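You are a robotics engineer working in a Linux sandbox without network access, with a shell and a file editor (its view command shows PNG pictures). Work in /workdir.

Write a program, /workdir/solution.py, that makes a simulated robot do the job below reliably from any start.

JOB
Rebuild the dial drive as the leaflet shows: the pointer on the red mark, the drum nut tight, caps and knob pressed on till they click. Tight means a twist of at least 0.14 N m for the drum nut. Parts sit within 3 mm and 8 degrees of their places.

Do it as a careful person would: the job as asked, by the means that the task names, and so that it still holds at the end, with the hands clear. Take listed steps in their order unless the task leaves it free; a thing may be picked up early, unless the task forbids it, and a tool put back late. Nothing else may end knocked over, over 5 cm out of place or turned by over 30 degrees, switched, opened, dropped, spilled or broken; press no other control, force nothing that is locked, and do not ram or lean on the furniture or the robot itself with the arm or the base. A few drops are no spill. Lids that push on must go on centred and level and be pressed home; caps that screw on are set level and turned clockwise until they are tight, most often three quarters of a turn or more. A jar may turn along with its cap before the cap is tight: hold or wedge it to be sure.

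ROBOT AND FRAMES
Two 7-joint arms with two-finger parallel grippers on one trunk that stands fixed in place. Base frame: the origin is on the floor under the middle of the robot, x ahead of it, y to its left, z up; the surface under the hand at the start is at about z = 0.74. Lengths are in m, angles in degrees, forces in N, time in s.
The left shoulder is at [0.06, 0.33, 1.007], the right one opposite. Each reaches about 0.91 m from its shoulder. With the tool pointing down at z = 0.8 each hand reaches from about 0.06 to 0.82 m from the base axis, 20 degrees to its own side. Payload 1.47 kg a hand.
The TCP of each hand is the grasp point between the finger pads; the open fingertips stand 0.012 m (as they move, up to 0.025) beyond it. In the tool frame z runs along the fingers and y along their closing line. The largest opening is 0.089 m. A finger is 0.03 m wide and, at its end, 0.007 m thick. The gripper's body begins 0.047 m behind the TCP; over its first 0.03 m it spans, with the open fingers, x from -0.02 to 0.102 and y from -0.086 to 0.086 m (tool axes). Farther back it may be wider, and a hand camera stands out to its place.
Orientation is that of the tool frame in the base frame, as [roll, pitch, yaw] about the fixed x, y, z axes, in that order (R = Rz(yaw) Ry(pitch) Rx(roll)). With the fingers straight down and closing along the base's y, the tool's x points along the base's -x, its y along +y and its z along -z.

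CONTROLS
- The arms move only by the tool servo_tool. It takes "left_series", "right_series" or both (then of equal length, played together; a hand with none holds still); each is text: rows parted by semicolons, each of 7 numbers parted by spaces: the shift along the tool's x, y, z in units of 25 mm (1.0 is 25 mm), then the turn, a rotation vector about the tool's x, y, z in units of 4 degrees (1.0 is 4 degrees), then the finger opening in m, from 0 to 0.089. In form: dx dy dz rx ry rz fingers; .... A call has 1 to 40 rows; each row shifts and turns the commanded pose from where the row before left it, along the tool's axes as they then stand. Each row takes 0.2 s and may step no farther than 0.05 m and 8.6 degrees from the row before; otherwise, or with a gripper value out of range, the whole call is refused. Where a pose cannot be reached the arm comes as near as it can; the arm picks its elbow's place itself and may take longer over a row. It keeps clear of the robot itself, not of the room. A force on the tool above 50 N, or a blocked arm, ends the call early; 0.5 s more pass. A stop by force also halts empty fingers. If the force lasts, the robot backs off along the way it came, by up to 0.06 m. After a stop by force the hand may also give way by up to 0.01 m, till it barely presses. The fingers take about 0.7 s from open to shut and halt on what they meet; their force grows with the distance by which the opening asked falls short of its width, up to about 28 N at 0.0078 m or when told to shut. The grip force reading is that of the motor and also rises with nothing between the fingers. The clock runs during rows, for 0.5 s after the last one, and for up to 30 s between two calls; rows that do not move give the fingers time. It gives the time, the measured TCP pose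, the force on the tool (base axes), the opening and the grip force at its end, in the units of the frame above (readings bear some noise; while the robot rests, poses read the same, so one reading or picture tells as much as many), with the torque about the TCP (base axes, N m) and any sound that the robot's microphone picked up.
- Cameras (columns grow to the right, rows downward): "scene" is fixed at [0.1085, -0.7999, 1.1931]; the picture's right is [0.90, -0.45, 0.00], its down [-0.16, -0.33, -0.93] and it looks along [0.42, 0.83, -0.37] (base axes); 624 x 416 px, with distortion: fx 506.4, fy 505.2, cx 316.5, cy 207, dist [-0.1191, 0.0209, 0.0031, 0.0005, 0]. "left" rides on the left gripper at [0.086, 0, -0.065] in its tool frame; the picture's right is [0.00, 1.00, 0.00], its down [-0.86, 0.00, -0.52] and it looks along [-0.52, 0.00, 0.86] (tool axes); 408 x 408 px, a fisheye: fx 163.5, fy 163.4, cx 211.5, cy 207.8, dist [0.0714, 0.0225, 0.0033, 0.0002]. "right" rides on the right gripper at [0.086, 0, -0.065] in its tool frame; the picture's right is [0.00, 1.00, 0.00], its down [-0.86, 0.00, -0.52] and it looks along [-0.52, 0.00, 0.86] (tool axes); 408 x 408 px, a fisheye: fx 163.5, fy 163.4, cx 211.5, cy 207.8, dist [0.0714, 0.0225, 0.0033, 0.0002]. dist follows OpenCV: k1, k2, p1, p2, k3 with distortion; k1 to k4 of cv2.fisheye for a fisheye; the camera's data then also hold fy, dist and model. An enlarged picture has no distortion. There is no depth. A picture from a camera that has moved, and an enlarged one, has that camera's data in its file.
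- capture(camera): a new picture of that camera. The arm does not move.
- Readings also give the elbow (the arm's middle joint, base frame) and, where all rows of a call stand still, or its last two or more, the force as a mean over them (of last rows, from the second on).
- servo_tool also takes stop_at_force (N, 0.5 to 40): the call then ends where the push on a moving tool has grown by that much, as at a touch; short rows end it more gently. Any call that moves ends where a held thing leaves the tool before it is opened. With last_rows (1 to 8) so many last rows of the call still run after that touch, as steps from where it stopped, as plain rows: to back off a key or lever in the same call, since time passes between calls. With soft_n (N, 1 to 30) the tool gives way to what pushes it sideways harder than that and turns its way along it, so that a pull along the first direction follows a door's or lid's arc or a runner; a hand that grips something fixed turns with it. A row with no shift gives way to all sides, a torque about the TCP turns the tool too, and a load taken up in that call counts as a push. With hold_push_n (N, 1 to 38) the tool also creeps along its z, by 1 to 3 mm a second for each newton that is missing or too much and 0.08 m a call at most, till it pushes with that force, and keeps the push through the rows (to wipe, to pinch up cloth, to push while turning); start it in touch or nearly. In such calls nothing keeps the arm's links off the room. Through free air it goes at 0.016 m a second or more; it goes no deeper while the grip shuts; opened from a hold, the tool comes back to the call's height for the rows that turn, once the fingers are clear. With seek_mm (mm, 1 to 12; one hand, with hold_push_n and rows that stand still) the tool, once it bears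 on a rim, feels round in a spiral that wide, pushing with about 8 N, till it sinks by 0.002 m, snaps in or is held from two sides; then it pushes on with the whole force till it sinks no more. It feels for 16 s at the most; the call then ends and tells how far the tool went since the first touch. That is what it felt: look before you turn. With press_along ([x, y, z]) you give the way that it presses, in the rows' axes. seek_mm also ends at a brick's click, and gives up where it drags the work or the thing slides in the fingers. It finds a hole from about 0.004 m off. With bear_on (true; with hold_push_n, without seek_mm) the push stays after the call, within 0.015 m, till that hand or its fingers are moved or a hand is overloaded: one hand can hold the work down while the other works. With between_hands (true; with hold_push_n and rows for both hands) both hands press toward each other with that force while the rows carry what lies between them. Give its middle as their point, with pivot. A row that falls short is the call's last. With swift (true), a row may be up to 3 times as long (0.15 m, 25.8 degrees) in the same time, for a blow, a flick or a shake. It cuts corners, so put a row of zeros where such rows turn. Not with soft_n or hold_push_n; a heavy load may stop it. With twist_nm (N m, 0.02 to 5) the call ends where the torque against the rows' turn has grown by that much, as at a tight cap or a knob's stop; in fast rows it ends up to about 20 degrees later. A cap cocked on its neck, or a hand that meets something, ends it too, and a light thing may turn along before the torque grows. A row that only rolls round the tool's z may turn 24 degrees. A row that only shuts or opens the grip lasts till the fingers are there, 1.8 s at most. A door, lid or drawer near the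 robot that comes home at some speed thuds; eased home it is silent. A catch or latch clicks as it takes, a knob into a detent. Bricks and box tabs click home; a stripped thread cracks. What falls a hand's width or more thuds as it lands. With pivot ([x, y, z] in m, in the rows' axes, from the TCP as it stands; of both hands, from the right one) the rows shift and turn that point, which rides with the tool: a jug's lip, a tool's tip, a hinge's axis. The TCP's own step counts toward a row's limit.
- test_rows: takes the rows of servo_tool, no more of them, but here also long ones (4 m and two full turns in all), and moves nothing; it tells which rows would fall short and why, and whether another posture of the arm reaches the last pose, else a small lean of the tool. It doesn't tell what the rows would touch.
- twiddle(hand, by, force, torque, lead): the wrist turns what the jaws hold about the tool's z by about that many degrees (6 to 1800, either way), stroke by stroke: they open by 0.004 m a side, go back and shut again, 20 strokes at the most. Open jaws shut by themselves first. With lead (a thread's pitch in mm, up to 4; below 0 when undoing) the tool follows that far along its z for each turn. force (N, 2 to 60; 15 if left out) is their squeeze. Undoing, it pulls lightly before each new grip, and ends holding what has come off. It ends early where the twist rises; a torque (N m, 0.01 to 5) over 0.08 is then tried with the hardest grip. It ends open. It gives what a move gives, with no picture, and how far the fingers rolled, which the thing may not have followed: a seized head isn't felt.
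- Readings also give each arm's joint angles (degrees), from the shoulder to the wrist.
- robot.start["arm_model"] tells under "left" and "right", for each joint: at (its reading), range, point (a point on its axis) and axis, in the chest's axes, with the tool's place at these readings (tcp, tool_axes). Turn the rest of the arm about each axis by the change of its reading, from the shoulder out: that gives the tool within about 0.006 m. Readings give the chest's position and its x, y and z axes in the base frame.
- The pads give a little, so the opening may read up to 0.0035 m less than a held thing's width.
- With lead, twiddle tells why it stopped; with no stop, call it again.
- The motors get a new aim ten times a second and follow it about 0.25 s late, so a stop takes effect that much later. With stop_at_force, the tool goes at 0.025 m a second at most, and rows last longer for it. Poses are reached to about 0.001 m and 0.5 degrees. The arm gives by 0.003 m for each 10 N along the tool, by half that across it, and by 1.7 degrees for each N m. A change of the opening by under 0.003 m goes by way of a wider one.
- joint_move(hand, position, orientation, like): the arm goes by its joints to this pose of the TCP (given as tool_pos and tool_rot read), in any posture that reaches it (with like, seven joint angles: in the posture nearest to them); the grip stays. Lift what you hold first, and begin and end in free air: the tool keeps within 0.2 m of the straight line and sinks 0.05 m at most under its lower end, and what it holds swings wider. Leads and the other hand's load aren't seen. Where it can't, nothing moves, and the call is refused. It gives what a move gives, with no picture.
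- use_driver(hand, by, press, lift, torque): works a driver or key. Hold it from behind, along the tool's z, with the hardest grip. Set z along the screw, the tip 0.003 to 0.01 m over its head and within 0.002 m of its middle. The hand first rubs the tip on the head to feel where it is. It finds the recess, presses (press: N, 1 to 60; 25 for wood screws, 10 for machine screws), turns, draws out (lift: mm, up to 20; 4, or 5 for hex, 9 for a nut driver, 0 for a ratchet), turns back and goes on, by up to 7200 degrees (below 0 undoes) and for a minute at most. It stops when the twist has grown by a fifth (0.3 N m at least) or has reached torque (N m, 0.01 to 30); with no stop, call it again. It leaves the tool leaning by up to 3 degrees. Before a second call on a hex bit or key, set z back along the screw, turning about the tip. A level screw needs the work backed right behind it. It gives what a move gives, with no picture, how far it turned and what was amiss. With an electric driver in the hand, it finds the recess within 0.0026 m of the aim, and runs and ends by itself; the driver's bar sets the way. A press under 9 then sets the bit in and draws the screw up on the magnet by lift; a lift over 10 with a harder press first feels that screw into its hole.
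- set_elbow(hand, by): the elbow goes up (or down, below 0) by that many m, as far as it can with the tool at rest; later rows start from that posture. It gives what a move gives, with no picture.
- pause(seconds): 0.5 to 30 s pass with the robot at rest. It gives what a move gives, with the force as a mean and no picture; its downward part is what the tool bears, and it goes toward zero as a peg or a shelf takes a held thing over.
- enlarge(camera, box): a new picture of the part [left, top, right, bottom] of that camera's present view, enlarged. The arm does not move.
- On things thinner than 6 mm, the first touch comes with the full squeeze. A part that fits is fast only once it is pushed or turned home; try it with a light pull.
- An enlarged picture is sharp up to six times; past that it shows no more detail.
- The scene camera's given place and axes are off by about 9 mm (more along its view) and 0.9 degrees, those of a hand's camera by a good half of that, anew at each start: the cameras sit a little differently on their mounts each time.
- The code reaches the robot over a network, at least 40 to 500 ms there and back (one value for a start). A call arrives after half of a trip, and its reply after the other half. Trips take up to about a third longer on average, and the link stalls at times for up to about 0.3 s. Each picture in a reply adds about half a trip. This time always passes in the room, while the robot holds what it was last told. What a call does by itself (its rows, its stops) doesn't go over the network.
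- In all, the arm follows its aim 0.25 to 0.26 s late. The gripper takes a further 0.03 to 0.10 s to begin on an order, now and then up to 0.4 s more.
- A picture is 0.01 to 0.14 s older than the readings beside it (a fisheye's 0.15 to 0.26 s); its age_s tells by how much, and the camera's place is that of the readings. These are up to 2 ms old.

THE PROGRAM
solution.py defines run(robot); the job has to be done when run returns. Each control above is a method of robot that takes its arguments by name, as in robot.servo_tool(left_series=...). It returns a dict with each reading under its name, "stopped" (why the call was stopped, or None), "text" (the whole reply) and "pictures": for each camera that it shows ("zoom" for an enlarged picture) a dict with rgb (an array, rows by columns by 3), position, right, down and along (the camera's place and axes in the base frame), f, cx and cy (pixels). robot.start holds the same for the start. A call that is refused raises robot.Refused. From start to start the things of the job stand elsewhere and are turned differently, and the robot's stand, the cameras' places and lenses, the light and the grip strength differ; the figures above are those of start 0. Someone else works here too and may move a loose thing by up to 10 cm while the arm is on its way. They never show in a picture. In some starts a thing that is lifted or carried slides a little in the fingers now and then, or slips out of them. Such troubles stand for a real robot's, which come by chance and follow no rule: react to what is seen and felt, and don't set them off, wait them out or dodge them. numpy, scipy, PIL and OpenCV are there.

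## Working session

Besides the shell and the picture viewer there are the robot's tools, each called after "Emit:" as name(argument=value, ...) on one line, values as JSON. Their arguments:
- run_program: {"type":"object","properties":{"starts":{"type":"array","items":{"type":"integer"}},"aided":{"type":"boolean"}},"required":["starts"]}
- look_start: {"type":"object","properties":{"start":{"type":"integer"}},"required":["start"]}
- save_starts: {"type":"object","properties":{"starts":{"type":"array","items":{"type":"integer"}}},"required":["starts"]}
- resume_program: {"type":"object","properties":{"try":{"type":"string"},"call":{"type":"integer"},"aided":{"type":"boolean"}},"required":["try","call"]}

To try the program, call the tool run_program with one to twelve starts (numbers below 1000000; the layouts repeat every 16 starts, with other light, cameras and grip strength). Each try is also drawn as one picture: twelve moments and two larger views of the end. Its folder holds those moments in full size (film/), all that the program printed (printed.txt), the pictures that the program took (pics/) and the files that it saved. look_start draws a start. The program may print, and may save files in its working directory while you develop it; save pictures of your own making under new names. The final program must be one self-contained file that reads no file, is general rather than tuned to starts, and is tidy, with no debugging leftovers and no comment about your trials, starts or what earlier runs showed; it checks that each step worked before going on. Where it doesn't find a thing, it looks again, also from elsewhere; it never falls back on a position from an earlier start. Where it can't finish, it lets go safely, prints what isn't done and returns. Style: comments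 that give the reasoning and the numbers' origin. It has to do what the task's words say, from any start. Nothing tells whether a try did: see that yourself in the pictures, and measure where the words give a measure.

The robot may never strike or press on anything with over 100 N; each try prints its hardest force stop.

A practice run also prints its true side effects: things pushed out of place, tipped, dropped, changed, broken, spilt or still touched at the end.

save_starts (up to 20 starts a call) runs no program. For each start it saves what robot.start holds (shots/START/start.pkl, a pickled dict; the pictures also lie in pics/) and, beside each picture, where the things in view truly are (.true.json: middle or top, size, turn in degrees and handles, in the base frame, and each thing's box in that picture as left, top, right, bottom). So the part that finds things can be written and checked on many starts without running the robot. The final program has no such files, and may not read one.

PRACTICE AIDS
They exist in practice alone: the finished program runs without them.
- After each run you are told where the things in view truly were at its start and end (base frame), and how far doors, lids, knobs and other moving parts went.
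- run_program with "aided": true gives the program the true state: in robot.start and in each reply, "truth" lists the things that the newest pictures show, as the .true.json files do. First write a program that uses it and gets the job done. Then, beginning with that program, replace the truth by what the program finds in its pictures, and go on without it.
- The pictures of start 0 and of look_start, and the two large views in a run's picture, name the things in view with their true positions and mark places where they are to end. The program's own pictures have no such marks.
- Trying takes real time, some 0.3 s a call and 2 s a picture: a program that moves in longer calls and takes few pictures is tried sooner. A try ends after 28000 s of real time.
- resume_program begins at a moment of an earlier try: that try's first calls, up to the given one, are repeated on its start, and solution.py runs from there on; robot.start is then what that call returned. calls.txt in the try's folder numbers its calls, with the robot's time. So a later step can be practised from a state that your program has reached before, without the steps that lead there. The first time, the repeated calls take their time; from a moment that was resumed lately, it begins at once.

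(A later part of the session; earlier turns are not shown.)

```bash
cd /workdir; cat dev/src/10_core.py dev/src/20_arm.py
```

```text
import collections
import functools
import itertools
import math

import cv2
import numpy as np
from numpy.lib.stride_tricks import sliding_window_view
from scipy.ndimage import binary_erosion, gaussian_filter, maximum_filter
from scipy.optimize import least_squares
from scipy.spatial.transform import Rotation

MM = 0.001
UP = np.array([0.0, 0.0, 1.0])


class Trouble(Exception):
    """A move did not work out, but another try may; the message says which and how."""


class ChassisMoved(Trouble):
    pass


class GiveUp(Exception):
    """The job cannot go on."""


# ---------------------------------------------------------------- frames (4 x 4 matrices)

def shift(x=0.0, y=0.0, z=0.0):
    frame = np.eye(4)
    frame[:3, 3] = x, y, z
    return frame


def turn(axis, degrees):
    frame = np.eye(4)
    frame[:3, :3] = Rotation.from_rotvec(np.radians(degrees) * np.asarray(axis, float)).as_matrix()
    return frame


def turn_x(degrees):
    return turn((1, 0, 0), degrees)


def turn_y(degrees):
    return turn((0, 1, 0), degrees)


def turn_z(degrees):
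    return turn((0, 0, 1), degrees)


def nudge(six):
    """The frame of a shift (m) and a rotation vector (rad)."""
    frame = shift(*six[:3])
    frame[:3, :3] = cv2.Rodrigues(np.asarray(six[3:], float))[0]
    return frame


def inv(frame):
    out = np.eye(4)
    out[:3, :3] = frame[:3, :3].T
    out[:3, 3] = -frame[:3, 3] @ frame[:3, :3]
    return out


def pointing(direction):
    """A frame whose z runs along the direction."""
    return turn_z(heading(direction)) @ turn_y(math.degrees(math.acos(np.clip(unit(direction)[2], -1, 1))))


def apply(frame, points):
    return np.asarray(points) @ frame[:3, :3].T + frame[:3, 3]


def rotvec(frame):
    return Rotation.from_matrix(frame[:3, :3]).as_rotvec()


def between(a, b, share):
    """The frame that lies this share of the way from a to b."""
    out = a @ nudge(np.r_[0, 0, 0, share * rotvec(inv(a) @ b)])
    out[:3, 3] = (1 - share) * a[:3, 3] + share * b[:3, 3]
    return out


def apart(a, b):
    """Distance (m) and angle (degrees) between two frames."""
    return np.linalg.norm(a[:3, 3] - b[:3, 3]), np.degrees(np.linalg.norm(rotvec(inv(a) @ b)))


def heading(vector):
    return math.degrees(math.atan2(vector[1], vector[0]))


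def tilt(frame):
    """Degrees between the frame's z and straight up."""
    return math.degrees(math.acos(np.clip(frame[2, 2], -1, 1)))


def wrap(degrees):
    return (degrees + 180) % 360 - 180


def unit(vectors):
    return vectors / (np.linalg.norm(vectors, axis=-1, keepdims=True) + 1e-12)


# ---------------------------------------------------------------- the arms

OPEN = 0.089
FINGERS_DOWN = turn_y(180)
# The hand camera in the tool frame, as the robot's description gives it.
CAMERA = shift(0.086, 0, -0.065) @ turn_y(-31.1) @ turn_z(90)


def fingertip(gap):
    """How far the fingertips stand beyond the TCP.  The fingers swing on 55 mm links; touching the
    board gave 12.3 mm when open, 21.2 mm at a gap of 60 mm and 25.4 mm at 20 mm."""
    return math.sqrt(0.055 ** 2 - (gap / 2 - 0.009) ** 2) - 0.0297


def hand_frame(point, yaw, lean=0.0):
    """Fingers down at this point.  At yaw 0 the camera is on the robot's side of the fingers; a
    positive lean points the fingers away from the camera's side."""
    return shift(*point) @ turn_z(yaw) @ turn_y(-lean) @ FINGERS_DOWN


class Arm:
    def __init__(self, robot, side):
        self.robot, self.side = robot, side
        self.sign = 1 if side == "left" else -1
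        self.shoulder = np.add(robot.start["chest position"], robot.start["arm_model"][side]["point"][0])
        self.mount = np.eye(4)  # from the camera's given place to its true one
        self.gap_asked = OPEN
        self.load, self.width = None, 0.0  # what the fingers hold, as a Thing in the tool frame, and its width
        self.heard = ""
        self.note(robot.start)
        self.aim = self.pose  # rows count from the commanded pose, so it is tracked here

    def note(self, reply):
        self.reply = reply
        self.pose = shift(*reply[self.side + "_tool_pos"])
        self.pose[:3, :3] = Rotation.from_euler("xyz", reply[self.side + "_tool_rot"], degrees=True).as_matrix()
        self.gap = reply[self.side + "_finger_gap"]
        self.force = np.array(reply[self.side + "_wrist_force"])
        self.heard += str(reply.get("heard") or "")
        self.at_rest = False
        return reply

    def bearing(self, point):
        return heading(np.asarray(point)[:2] - self.shoulder[:2])

    def yaw_for(self, point, roll):
        return self.bearing(point) + self.sign * roll

    def posture(self, frames):
        """With the elbow up: the wrist's place, its distance from the shoulder, its roll (0 where the camera
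        points back at the arm) and its bend.  From the arm model: the upper arm is 0.295 m long, the forearm
        0.354 m, and the wrist lies 0.247 m behind the TCP and 0.076 m off the tool's axis."""
        origin, axes, elbow = frames[..., :3, 3], frames[..., :3, :3], self.shoulder + 0.2 * UP
        for _ in range(3):
            side = unit(np.einsum("...i,...ij->...j", elbow - origin, axes) * (1, 1, 0))
            wrist = origin + np.einsum("...ij,...j->...i", axes, 0.076 * side - 0.247 * UP)
            stretch = np.linalg.norm(wrist - self.shoulder, axis=-1, keepdims=True)
            way = (wrist - self.shoulder) / stretch
            along = (0.295 ** 2 - 0.354 ** 2 + stretch ** 2) / (2 * stretch)
            rise = np.sqrt(np.maximum(0.295 ** 2 - along ** 2, 0))
            elbow = self.shoulder + along * way + rise * unit(UP - way * way[..., 2:])
        roll = self.sign * np.degrees(np.arctan2(side[..., 1], side[..., 0])) % 360
        bend = np.degrees(np.arccos(np.clip((unit(wrist - elbow) * axes[..., 2]).sum(-1), -1, 1)))
        return wrist, stretch[..., 0], roll, bend

    def strain(self, frames):
        """How awkward the hand frames are for this arm; infinite where it cannot take them.  The roll's end
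        stops lie at 5 and 355 degrees, and a straight arm or wrist cannot move every way."""
        _, stretch, roll, bend = self.posture(frames)
        possible = (abs(stretch - 0.44) < 0.193) & (abs(roll - 180) < 160) & (abs(bend - 90) < 62)
        return np.where(possible, (np.maximum(stretch - 0.58, 0) / 0.04) ** 2 + abs(roll - 50) / 300, np.inf)

    def play(self, frames, hold=0, **options):
        """Run one row for each frame and `hold` still rows; returns why the call was stopped, or None."""
        frames = list(frames)
        frames += [frames[-1] if frames else self.aim] * hold
        for first in range(0, len(frames), 40):
            rows, chunk = [], frames[first:first + 40]
            for before, after in zip([self.aim] + chunk, chunk):
                step = inv(before) @ after
                rows.append([*step[:3, 3] / 0.025, *np.degrees(rotvec(step)) / 4, self.gap_asked])
            text = ";".join(" ".join(f"{value:.5f}" for value in row) for row in rows)
            self.note(self.robot.servo_tool(**{self.side + "_series": text}, **options))
            self.aim = chunk[-1]
            if self.reply["stopped"]:
                self.aim = self.pose
                break
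        return self.reply["stopped"]

    def path(self, start, goal, step):
        distance, angle = apart(start, goal)
        count = max(1, math.ceil(distance / step), math.ceil(angle / 8))
        return [between(start, goal, (k + 1) / count) for k in range(count)]

    def line(self, goal, step=0.02, hold=0, **options):
        return self.play(self.path(self.aim, goal, step), hold, **options)

    def swing(self, start, goal, step):
        """A straight path on which the wrist rolls the way that has no end stop in it."""
        rolls, leans = [], []
        for frame in (start, goal):
            yaw, roll = heading(frame[:3, 1]) - 90, self.posture(frame)[2]
            rolls.append(roll + wrap(self.sign * (yaw - self.bearing(frame[:3, 3])) - roll))
            leans.append(turn_z(-yaw) @ shift(*-frame[:3, 3]) @ frame)
        count = max(1, math.ceil(apart(start, goal)[0] / step), math.ceil(abs(rolls[1] - rolls[0]) / 12))
        while True:
            frames = []
            for share in np.arange(1, count + 1) / count:
                point = (1 - share) * start[:3, 3] + share * goal[:3, 3]
                yaw = self.yaw_for(point, (1 - share) * rolls[0] + share * rolls[1])
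                frames.append(shift(*point) @ turn_z(yaw) @ between(*leans, share))
            if all(apart(a, b)[1] < 8.2 for a, b in zip([start] + frames, frames)):
                return frames
            count += 1

    def travel(self, goal, height):
        """Straight up to the height, across, and straight down to the goal."""
        lifted = shift(z=max(0.0, height - self.aim[2, 3])) @ self.aim
        above = shift(z=max(0.0, height - goal[2, 3])) @ goal
        # The arm lags and cuts corners, so it waits a row at each of them.
        frames = self.path(self.aim, lifted, 0.03) + [lifted] if lifted[2, 3] > self.aim[2, 3] + MM else []
        frames += self.swing(lifted, above, 0.04)
        if above[2, 3] > goal[2, 3] + MM:
            frames += [above] + self.path(above, goal, 0.02)
        stopped = self.play(frames, hold=1)
        if apart(self.pose, goal)[0] > 3 * MM:
            self.rest()
        distance, angle = apart(self.pose, goal)
        if stopped or distance > 8 * MM or angle > 4:
            self.aim = self.pose
            raise Trouble(f"the {self.side} arm did not get to {goal[:3, 3].round(3)} ({stopped or 'out of reach'})")

    def home_in(self, goal, within=0.4 * MM):
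        """The joints stick by about 0.6 mm at the tool, so correct by the reading until the tool is at the goal."""
        for _ in range(5):
            distance, angle = apart(self.pose, goal)
            if distance < within and angle < 0.5:
                break
            self.aim = self.pose
            self.line(goal if distance > 1.5 * MM else between(self.pose, goal, 0.8), 0.01, hold=1)
        self.aim = self.pose

    def fingers(self, gap):
        self.gap_asked = float(np.clip(gap, 0, OPEN))
        self.play([], hold=2)

    def rest(self):
        """A picture is up to 0.26 s older than its pose, so the arm has to have come to rest first."""
        if not self.at_rest:
            self.note(self.robot.pause(seconds=0.6))
            self.at_rest = True

    def reset_posture(self, goal):
        """Go by the joints to the plain elbow-up posture, which is far from all joint limits."""
        like = [-self.sign * self.bearing(goal[:3, 3]), -10, 0, 125, 0, 65, float(self.posture(goal)[2]) - 180]
        angles = Rotation.from_matrix(goal[:3, :3]).as_euler("xyz", degrees=True)
        self.note(self.robot.joint_move(hand=self.side, position=goal[:3, 3].tolist(),
                                        orientation=angles.tolist(), like=like))
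        self.aim = goal if apart(goal, self.pose)[0] < 3 * MM else self.pose

    def look(self, point, radius):
        """An enlarged picture of the ball of this radius round the point."""
        self.rest()
        lens = self.robot.start["pictures"][self.side]
        x, y, z = apply(inv(self.pose @ CAMERA @ self.mount), point)
        off_axis = math.atan2(math.hypot(x, y), z)
        bent = off_axis * (1 + sum(k * off_axis ** (2 * n + 2) for n, k in enumerate(lens["dist"])))
        middle = np.array([lens["cx"], lens["cy"]]) + lens["f"] * bent * unit(np.array([x, y]))
        # A sixth of the picture is the most that an enlargement resolves.
        size = min(lens["rgb"].shape[:2])
        half = int(np.clip(lens["f"] * math.atan(radius / math.hypot(x, y, z)), size / 12, size / 4))
        u, v = np.clip(middle, half, size - half).astype(int).tolist()
        reply = self.robot.enlarge(camera=self.side, box=[u - half, v - half, u + half, v + half])
        return View(reply["pictures"]["zoom"], self)

    def frames_to_see(self, point, distance, roll, lean):
        """Hand frames that put the point in the middle of the picture, tipped ever more toward the shoulder."""
        frame = hand_frame((0, 0, 0), self.sign * roll, lean) @ shift(*-apply(CAMERA, (0, 0, distance)))
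        return np.array([shift(*point) @ turn_z(self.bearing(point)) @ turn_y(-tip) @ frame for tip in range(0, 36, 5)])
```

```bash
cd /workdir; cat dev/src/80_job.py
```

```text
# ---------------------------------------------------------------- looking

class Observer:
    """Moves the arms about, one at a time, and keeps the picture of the bench up to date."""

    def __init__(self, robot):
        self.arms = [Arm(robot, "left"), Arm(robot, "right")]
        self.out = list(self.arms)  # the arms that are over the board
        self.bench, self.red_mark = None, None
        self.missing = collections.Counter({PULLEY: 3, CAP: 3, POINTER: 1, FLYWHEEL: 1, DRUM: 1, KNOB: 1, NUT: 1})
        self.surveys = 0

    def park(self, arm):
        point = (0.36, arm.sign * 0.42, 1.02)
        goal = hand_frame(point, arm.yaw_for(point, 40))
        arm.travel(goal, Terrain(self.bench).safe_height(arm, goal))
        self.out.remove(arm)

    def go(self, arm, goal):
        for other in list(self.out):
            if other is not arm:
                self.park(other)
        self.out = [arm]
        arm.travel(goal, Terrain(self.bench).safe_height(arm, goal))

    def choice_of_arms(self):
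        """The arms with their handicaps: the one that is out already goes first."""
        return [(arm, 0.0 if arm in self.out else 0.6) for arm in self.arms]

    def see(self, point, distance, radius, roll=30, lean=0, arm=None, unlike=()):
        """Take a picture of the point, at about this roll and lean, and from another side than the `unlike` views."""
        terrain, options = Terrain(self.bench), []
        for candidate, handicap in [(arm, 0.0)] if arm else self.choice_of_arms():
            for change, back in itertools.product(range(-80, 121, 20), (0, 0.04)):
                frames = candidate.frames_to_see(point, distance + back, roll + change, lean)
                cost = terrain.cost(candidate, frames, (OPEN,)) + 0.3 * np.arange(len(frames))
                for view in unlike:
                    cost += 20 * np.maximum(-(frames @ CAMERA)[:, :3, 2] @ unit(view.eye - point) - 0.8, 0)
                options.append((cost.min() + handicap + abs(change) / 40 + back / 0.04, candidate, frames[cost.argmin()]))
        cost, arm, frame = min(options, key=lambda option: option[0])
        if cost == np.inf:
            raise Trouble(f"no camera gets a view of {np.round(point, 3)}")
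        if not arm.load:
            arm.gap_asked = OPEN
        self.go(arm, frame)
        return arm.look(point, radius)

    def get_bearings(self):
        """Find the chassis and the board from high up, then calibrate both cameras on the dial."""
        views = []
        for ahead, aside in ((0.48, 0.17), (0.38, 0.2), (0.56, 0.2)):
            for arm in self.arms:
                point = (ahead, arm.sign * aside - 0.04, 1.06)
                arm.reset_posture(hand_frame(point, arm.yaw_for(point, 30)))
            views += [arm.look((ahead + 0.09, arm.pose[1, 3] - arm.sign * 0.03, TABLE_Z), 0.28) for arm in self.arms]
            middle = (0.57, -0.05, TABLE_Z + BOARD_THICK + PLATE_THICK)
            score, chassis = max((search_dial(view, middle, 0.3, range(0, 360, 6), 4 * MM) for view in views[-2:]),
                                 key=lambda found: found[0])
            if score > 0.45:  # the chassis scores 0.55 to 0.7, other things about 0.25
                break
        else:
            raise Trouble("the chassis is nowhere to be seen")
        self.bench, sightings = Bench(chassis, find_board(views, chassis)), []
        for arm in self.arms:
            count = 0
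            for roll, lean in ((25, 8), (25, -18), (90, 0), (150, 0), (60, 0), (120, -15), (200, 0)):
                view = self.see(apply(chassis, DIAL_MIDDLE), 0.21, 0.1, roll, lean, arm)
                found = find_dial(view, chassis, 0.03)
                if found:
                    sightings.append((view, found[1]))
                    chassis = self.bench.chassis = calibrate(chassis if sightings[1:] else found[0], sightings)[0]
                    count += 1
                if count == 4:
                    break
            if count < 3:
                raise Trouble(f"the {arm.side} camera does not make out the dial")
        marks = [find_red_mark(view, chassis) for view, _ in sightings]
        if not any(mark is not None for mark in marks):
            raise Trouble("the red mark is not to be seen")
        self.red_mark = np.median([mark for mark in marks if mark is not None])
        self.bench.board = find_board(views, chassis)

    def survey(self):
        """Look over the board and a strip round it for the parts that are still missing.  Each new survey
        looks from other sides, and every second one farther afield."""
        reach = (0.15, 0.265) if self.surveys % 2 == 0 else (0.2, 0.31)
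        near_roll, far_roll = ((90, 30), (140, 70), (50, 110))[self.surveys % 3]
        self.surveys += 1
        views = []
        for arm in sorted(self.arms, key=lambda arm: arm not in self.out):
            for column, rows in ((1, (-1, 0, 1)), (1 / 3, (1, 0, -1))):
                for row in rows:
                    point = apply(self.bench.board, (row * reach[0], arm.sign * column * reach[1], 0))
                    views.append(self.see(point, 0.29, 0.125, near_roll if row < 0 else far_roll, -10, arm))
        self.bench.board = refine_board(self.bench.board, views)
        self.bench.take_stock(views, +self.missing)

    def replace(self, thing, seen):
        self.bench.loose = [other for other in self.bench.loose if other is not thing] + [seen] * bool(seen)

    def inspect(self, thing):
        """Look at a part closely, from two sides unless it plainly lies flat.  Returns it, or None if it is not there."""
        kind, point, others = thing.shape, thing.middle, self.bench.things(thing)
        views = []
        for _ in range(2):
            views.append(self.see(point, 0.17, kind.radius + 0.025, unlike=views))
            evidence, seen = self.bench.recognise(kind, views, point, 0.018, 6, others)
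            if seen.flat and evidence > 0.68:
                break
        else:
            for rival in +self.missing:
                rival_evidence, rival_seen = self.bench.recognise(rival, views, point, 0.018, 4, others)
                if rival_evidence > evidence + 0.08:
                    evidence, seen = rival_evidence, rival_seen
        seen.views = views
        if evidence < 0.42 or seen.overlap(others[2:]) > 0.15:
            seen = None
        self.replace(thing, seen)
        return seen if seen and seen.shape is kind else None

    def find(self, kind, seat):
        """A loose part of this kind.  Of several, it takes the one whose side of the board suits the seat."""
        for surveys in range(4):
            if surveys:
                self.survey()
            while True:
                things = [thing for thing in self.bench.loose if thing.shape is kind]
                leads = [thing for thing in self.bench.leads if thing.shape is kind]
                if not things and not leads:
                    break
                thing = min(things, key=lambda thing: thing.middle[1]) if things else leads[0]
                if not things:
                    self.bench.leads.remove(thing)
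                elif thing.views or thing.flat and tilt(thing.pose) < 1:
                    return thing
                thing = self.inspect(thing)
                if thing:
                    return thing
        raise GiveUp(f"no {kind.name} is to be found")

    def relocate_chassis(self):
        for roll in (30, 100):
            view = self.see(self.bench.chassis[:3, 3], 0.36, 0.24, roll, -10)
            _, guess = search_dial(view, self.bench.chassis[:3, 3], 0.13, range(0, 360, 6), 4 * MM)
            self.bench.move_chassis(guess)
            view = self.see(apply(guess, DIAL_MIDDLE), 0.21, 0.1, roll)
            found = find_dial(view, guess, 0.02, self.bench.fitted)
            if found:
                self.bench.move_chassis(place_chassis(view, *found))
                return
        raise Trouble("the chassis is not where it was, and cannot be found")

    def check_chassis(self, arm, point):
        """Make sure by the dial that the chassis still stands where it did, to within 0.7 mm at this point."""
        chassis = self.bench.chassis
        along = np.clip(apply(inv(chassis), point)[0], -0.04, 0.04)
        view = arm.look(apply(chassis, DIAL_MIDDLE + (along, 0, 0)), 0.075)
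        things = self.bench.fitted + [Thing(arm.load.shape, arm.pose @ arm.load.pose)]
        if (dial_marks_in_sight(view, chassis, things) & DIAL_TICKS).sum() < 14:
            return False
        match = lock_on_dial(view, chassis, things, ends=0)
        if not match:
            raise ChassisMoved("the dial is not where it was")
        frame = place_chassis(view, chassis, match)
        if np.linalg.norm(apply(frame @ inv(chassis), point) - point) > 0.9 * MM:
            self.bench.move_chassis(frame)
        return True

    def check_load(self, arm):
        """See how the part sits in the fingers now.  The pads centre it and square it up, so it can only have
        slid or pitched between them, and it slides downward rather than sideways."""
        kind, expected = arm.load.shape, Thing(arm.load.shape, arm.pose @ arm.load.pose)
        view = arm.look(expected.middle, kind.radius + 0.012)
        closing = arm.pose[:3, 1]
        level = unit(np.cross(closing, UP))
        down = np.cross(closing, level)
        freedom = np.array([np.r_[level, 0, 0, 0], np.r_[down, 0, 0, 0], np.r_[0, 0, 0, closing]])
        rated = []
        for slide, pitch in itertools.product((0, 3, 6, 9, -3), (0, -12, 12)):
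            start = shift(*expected.middle + slide * MM * down) @ turn(closing, pitch) @ shift(*-expected.middle)
            seen = fit(Thing(kind, start @ expected.pose), [view], (), freedom, stay=(0.3, 0, 0))
            rated.append((seen.evidence([view]) - 0.002 * abs(pitch), seen))
        evidence, seen = max(rated, key=lambda item: item[0])
        if evidence < 0.3:
            raise Trouble(f"the {kind.name} is not to be seen in the fingers")
        arm.load = Thing(kind, inv(arm.pose) @ seen.pose)

    def check_seat(self, view, kind, seat):
        """The part on its seat as the picture shows it, or None.  A post leaves it free to rise, and little else."""
        others = [thing for thing in self.bench.fitted if np.linalg.norm(thing.pose[:2, 3] - seat[:2, 3]) > MM
                  or thing.pose[2, 3] > seat[2, 3] + MM] + [Thing(FITTINGS, self.bench.chassis)]
        freedom, stay = (FREE[:3], (20, 20, 0)) if kind.round else (FREE, 0)
        tried = [fit(Thing(kind, shift(z=rise * MM) @ seat), [view], others, freedom, stay=stay) for rise in (0, 3, 6, 9)]
        seen = max(tried, key=lambda thing: thing.evidence([view], others))
        return seen if seen.evidence([view], others) > 0.4 else None


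# ---------------------------------------------------------------- fitting the parts

# The leaflet's steps 2 to 6: the part, its post, and the height of its underside above the plate in mm.
def steps_of_leaflet(chassis):
    axles = sorted(AXLES, key=lambda post: apply(chassis, post.foot)[1])
    return ([(PULLEY, axle, 6) for axle in axles] + [(CAP, axle, 15) for axle in axles] + [(POINTER, None, 2.5)]
            + [(FLYWHEEL, DRIVE_SHAFT, 4), (DRUM, DRUM_SHAFT, 6), (KNOB, DRIVE_SHAFT, 18), (NUT, DRUM_SHAFT, 26)])


HOVER = 12 * MM  # more than a part can slide and still be held
THREAD = 6 * MM  # how far above its seat the nut meets the thread


class Fitter(Observer):
    def seat(self, step):
        _, post, height = step
        foot = post.foot if post else np.array([self.red_mark, RAIL_Y, 0])
        return self.bench.chassis @ shift(*foot + height * MM * UP)

    def resting_places(self, terrain, kind):
        spots = terrain.free_spots(kind.radius + 8 * MM, self.arms, 4)
        if not spots:
            raise GiveUp(f"there is no room on the board for the {kind.name}")
        return resting_poses(kind, spots)

    def plan(self, thing, seat):
        """How to take the part, and whether it can go straight to its seat or is better put down once more."""
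        kind, terrain, arms = thing.shape, Terrain(self.bench, thing), self.choice_of_arms()
        direct = plan_move(terrain, arms, thing, spun(kind, seat))
        if direct.cost < 4:
            return direct, True
        poses, costs = self.resting_places(terrain, kind)
        relay = plan_move(terrain, arms, thing, poses, costs)
        onward = plan_move(terrain, arms, Thing(kind, poses[0]), spun(kind, seat))
        if min(direct.cost, relay.cost) == np.inf:
            self.replace(thing, None)
            raise Trouble(f"the fingers find no way to take the {kind.name}")
        return (direct, True) if direct.cost < relay.cost + onward.cost else (relay, False)

    def pick(self, thing, seat):
        """Take the part.  Returns the arm, and whether the grip suits the seat."""
        kind = thing.shape
        for _ in range(3):
            plan, direct = self.plan(thing, seat)
            arm, hand = plan.arm, plan.start @ plan.grip
            arm.gap_asked = plan.width + SPARE + 0.02  # wide enough to see all of the part
            top = apply(thing.pose, kind.sample)[:, 2].max()
            tips = apply(hand, hand_points(plan.width)[0])[:, 2].min()
            self.go(arm, shift(z=max(0.03, top + 0.015 - tips)) @ hand)
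            # Someone may have moved it meanwhile, so the last look comes from just above.
            view, others = arm.look(thing.middle, kind.radius + 0.02), self.bench.things(thing)
            views = [view] if thing.flat else thing.views + [view]
            _, seen = self.bench.recognise(kind, views, thing.middle, 0.012, 4, others)
            if seen.evidence([view], others) < (0.5 if seen.flat else 0.35):
                self.replace(thing, None)
                raise Trouble(f"the {kind.name} is not where it was")
            seen.views, before = views, thing
            self.replace(thing, seen)
            thing = seen
            if seen.flat != before.flat or seen.turn_from(before) > 12:
                thing = self.inspect(seen)
                if not thing:
                    raise Trouble(f"the {kind.name} does not lie as it seemed to")
                continue
            start = aligned(kind, seen.pose, plan.start)
            hand = start @ plan.grip
            if np.isfinite(Terrain(self.bench, thing).cost(arm, hand[None], (plan.width, plan.width + SPARE))[0]):
                break
        else:
            raise Trouble(f"no grip on the {kind.name} holds up at a closer look")
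        self.bench.failed.append(hand)
        arm.gap_asked = plan.width + SPARE
        above = shift(z=top + 5 * MM - tips) @ hand
        arm.line(shift(z=arm.aim[2, 3] - above[2, 3]) @ above)
        arm.line(above, hold=2)
        arm.home_in(above, 0.7 * MM)
        if arm.line(hand, 0.004, stop_at_force=6) and arm.pose[2, 3] > hand[2, 3] + 1.2 * MM:
            raise Trouble(f"a finger met something beside the {kind.name}")
        arm.home_in(hand, 0.7 * MM)
        arm.fingers(0)
        if not -3.5 * MM < arm.gap - plan.width < 1.5 * MM:  # the pads give by up to 3.5 mm
            raise Trouble(f"the fingers closed to {arm.gap / MM:.1f} mm on the {kind.name}")
        self.bench.failed.pop()
        self.replace(thing, None)
        arm.width = plan.width
        arm.load = Thing(kind, shift(*(inv(arm.pose) @ hand)[:3, 3] * (1, 0, 1)) @ inv(plan.grip))
        return arm, direct

    def carry(self, arm, poses, extra, height):
        """Bring the load to this height above the best of the poses.  Returns that pose, or None if none suits."""
        cost, pose = best_poses(Terrain(self.bench), arm, poses, extra, arm.width, inv(arm.load.pose)[None])
        if cost[0] == np.inf:
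            return None
        self.go(arm, shift(z=height) @ pose[0] @ inv(arm.load.pose))
        self.still_holding(arm)
        return pose[0]

    def still_holding(self, arm):
        if arm.gap < arm.width - 4 * MM:
            name, arm.load = arm.load.shape.name, None
            raise Trouble(f"the {name} slipped out of the fingers")

    def lower(self, arm, hand, force):
        """Down until the load bears with this force; where it binds sideways, give way and go on.
        Returns how far the hand is still above its goal."""
        arm.rest()
        weight = arm.force
        for _ in range(4):
            arm.line(shift(z=hand[2, 3] - 4 * MM - arm.aim[2, 3]) @ arm.aim, 0.002, stop_at_force=force)
            sideways = (arm.force - weight) * (1, 1, 0)
            if arm.pose[2, 3] < hand[2, 3] + 1.6 * MM or np.linalg.norm(sideways) < 1.5:
                break
            arm.line(shift(*0.15 * MM * sideways) @ arm.aim, hold=1)  # the arm gives 0.15 mm a newton across the tool
        return arm.pose[2, 3] - hand[2, 3]

    def let_go(self, arm):
        """Open, and rise until the fingers are clear of the part."""
        top = apply(arm.pose @ arm.load.pose, arm.load.shape.sample)[:, 2].max()
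        arm.fingers(arm.width + SPARE)
        arm.load = None
        tips = apply(arm.pose, hand_points(arm.width)[0])[:, 2].min()
        arm.line(shift(z=max(0.0, top - tips) + 0.012) @ arm.aim, 0.008)

    def set_down(self, arm):
        """Put the load down on a free spot of the board, as upright as the grip allows."""
        kind = arm.load.shape
        for _ in range(2):
            poses, costs = self.resting_places(Terrain(self.bench), kind)
            pose = self.carry(arm, poses, costs, HOVER)
            before = arm.load
            if pose is not None:
                self.check_load(arm)
                if apart(before.pose, arm.load.pose)[1] < 6:
                    break
        else:  # just as it hangs
            held = arm.pose @ arm.load.pose
            lowest = apply(held, kind.surface)[:, 2].min()
            pose = shift(*(poses[0] - held)[:2, 3], self.bench.board[2, 3] - lowest) @ held
            self.go(arm, shift(z=3 * HOVER) @ pose @ inv(arm.load.pose))
        self.lower(arm, pose @ inv(arm.load.pose), 3)
        self.let_go(arm)
        thing = self.bench.laid_flat(Thing(kind, pose))
        thing.flat = tilt(pose) < 1
        self.bench.loose.append(thing)

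    def insert(self, arm, step):
        """Put the load on its post or on the rail, and press it home if it is one that clicks."""
        kind, post, height = step
        entry = (post.top if post else RAIL_HEIGHT) - height * MM  # how far it slides on
        if self.carry(arm, spun(kind, self.seat(step)), 0.0, entry + HOVER) is None:
            return False
        for attempt in range(4):
            self.check_load(arm)
            self.check_chassis(arm, self.seat(step)[:3, 3])
            seat = aligned(kind, self.seat(step), arm.pose @ arm.load.pose)
            hand = seat @ inv(arm.load.pose)
            if Terrain(self.bench).cost(arm, hand[None], (arm.width, arm.width + SPARE))[0] == np.inf:
                if self.carry(arm, spun(kind, seat), 0.0, entry + HOVER) is None:
                    return False
                continue
            above = shift(z=entry + 3 * MM) @ hand
            arm.line(shift(z=HOVER - 3 * MM) @ above)
            arm.line(above, 0.004, stop_at_force=5)
            arm.home_in(above, 0.35 * MM)
            arm.heard = ""
            left = self.lower(arm, hand, 5)
            if left > entry - 3 * MM and attempt:
                arm.play([], hold=2, hold_push_n=8, seek_mm=4, press_along=(-arm.pose[2, :3]).tolist())
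                arm.aim = arm.pose
                left = self.lower(arm, hand, 5)
            self.still_holding(arm)
            if left < entry - 3 * MM:
                break
            arm.line(shift(z=HOVER) @ arm.aim, 0.005, hold=1)
        else:
            raise Trouble(f"the {kind.name} does not go on")
        for force in (14, 24) if kind in (CAP, KNOB) else ():
            if not clicked(arm):  # the arm gives 0.3 mm a newton along the tool
                arm.line(shift(z=-2 * MM - 0.3 * MM * force) @ arm.aim, 0.001, stop_at_force=force)
        self.let_go(arm)
        return True

    def best_frame(self, frames_for, gap):
        """The arm and hand frame that suit best, of those that the function offers each arm."""
        terrain, options = Terrain(self.bench), []
        for arm, handicap in self.choice_of_arms():
            frames = np.array(frames_for(arm))
            cost = terrain.cost(arm, shift(z=0.02) @ frames, (gap,)) + handicap
            options.append((cost.min(), arm, frames[cost.argmin()]))
        cost, arm, frame = min(options, key=lambda option: option[0])
        if cost == np.inf:
            raise GiveUp("neither arm reaches the chassis there")
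        return arm, frame

    def press(self, thing):
        """Press on a cap or the knob with the shut fingers: with their middle, or at a lean with their low corner."""
        top = apply(thing.pose, thing.shape.height * UP)
        arm, hand = self.best_frame(lambda arm: [
            hand_frame(top, arm.yaw_for(top, roll), lean) @ shift(-0.014 * bool(lean), 0, -fingertip(0))
            for lean in (0, 10, 20) for roll in (30, 60, 90)], 0.0)
        arm.gap_asked = 0.0
        self.go(arm, shift(z=0.012) @ hand)
        arm.home_in(shift(z=0.012) @ hand, 0.7 * MM)
        arm.heard = ""
        self.lower(arm, shift(z=-4 * MM) @ hand, 4)
        for force in (18, 32):
            if not clicked(arm):
                arm.line(shift(z=-2 * MM - 0.3 * MM * force) @ arm.aim, 0.001, stop_at_force=force)
        arm.line(shift(z=0.025) @ arm.aim, 0.008)
        arm.fingers(0.05)
        return arm

    def tighten(self, step, nut):
        """Screw the nut down.  The thread's pitch is 1 mm; 0.2 N m leaves a margin over the 0.14 asked for."""
        for _ in range(7):
            seat = self.seat(step)
            # The fingertips stay 2.5 mm above the knurl's lower edge, well clear of the drum's hub.
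            point = np.r_[seat[:2, 3], nut.pose[2, 3] + 6.5 * MM + fingertip(0.022)]
            arm, hand = self.best_frame(lambda arm: [hand_frame(point, arm.yaw_for(point, 50))], 0.034)
            arm.gap_asked = 0.034
            self.go(arm, shift(z=0.015) @ hand)
            arm.home_in(shift(z=0.015) @ hand, 0.7 * MM)
            if arm.line(hand, 0.004, stop_at_force=6):
                raise Trouble("a finger met something beside the nut")
            arm.home_in(hand, 0.35 * MM)
            reply = arm.note(arm.robot.twiddle(hand=arm.side, by=1800, force=20, torque=0.2, lead=1.0))
            arm.aim = arm.pose
            arm.line(shift(z=0.02) @ arm.aim, 0.008)
            nut = self.check_seat(arm.look(apply(seat, NUT.middle), 0.035), NUT, seat)
            if not nut:
                raise Trouble("the nut has come off its shaft")
            if "torque" in (reply["stopped"] or "") and nut.pose[2, 3] < seat[2, 3] + MM:
                return
        raise GiveUp("the nut does not screw down")

    def finish(self, arm, step):
        """Check the part that was just let go, and press or screw it home."""
        kind, seat = step[0], self.seat(step)
        for attempt in range(3):
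            heard = clicked(arm)
            seen = self.check_seat(arm.look(apply(seat, kind.middle), kind.radius + 0.02), kind, seat)
            if not seen:
                seen = self.check_seat(self.see(apply(seat, kind.middle), 0.17, kind.radius + 0.02, 90), kind, seat)
            if not seen:
                raise Trouble(f"the {kind.name} is not on its seat")
            distance, angle = apart(seen.pose, seat)
            if kind is NUT:
                return self.tighten(step, seen)
            if distance < 1.8 * MM and angle < 5 and (heard or attempt or kind not in (CAP, KNOB)):
                return
            if attempt < 2:
                arm = self.press(seen)
        raise Trouble(f"the {kind.name} sits {distance / MM:.1f} mm off its seat")

    def recover(self):
        """Get the hands free and clear, and see how things stand now."""
        for arm in list(self.out):
            if arm.load and arm.gap > arm.width - 4 * MM:
                self.set_down(arm)
            arm.load = None
            arm.fingers(max(arm.gap + SPARE, arm.gap_asked))
            arm.line(shift(z=0.03) @ arm.aim, 0.01)
        self.relocate_chassis()

    def do(self, step):
        kind, upset = step[0], False
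        for _ in range(12):
            try:
                if upset:
                    self.recover()
                    seat = self.seat(step)
                    view = self.see(apply(seat, kind.middle), 0.17, kind.radius + 0.02)
                    if self.check_seat(view, kind, seat):
                        view.arm.heard = ""
                        self.finish(view.arm, step)
                        break
                    self.survey()
                    upset = False
                arm, direct = self.pick(self.find(kind, self.seat(step)), self.seat(step))
                if direct and self.insert(arm, step):
                    self.finish(arm, step)
                    break
                self.set_down(arm)
            except Trouble as trouble:
                print(f"{kind.name}: {trouble}; looking again")
                upset = True
        else:
            raise GiveUp(f"the {kind.name} could not be fitted")
        self.bench.fitted.append(Thing(kind, self.seat(step)))
        self.missing[kind] -= 1


def clicked(arm):
    return "snap" in arm.heard or "click" in arm.heard


def run(robot):
    fitter = Fitter(robot)
    fitter.get_bearings()
    fitter.survey()
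    for step in steps_of_leaflet(fitter.bench.chassis):
        fitter.do(step)
    for arm in list(fitter.out):
        fitter.park(arm)
```

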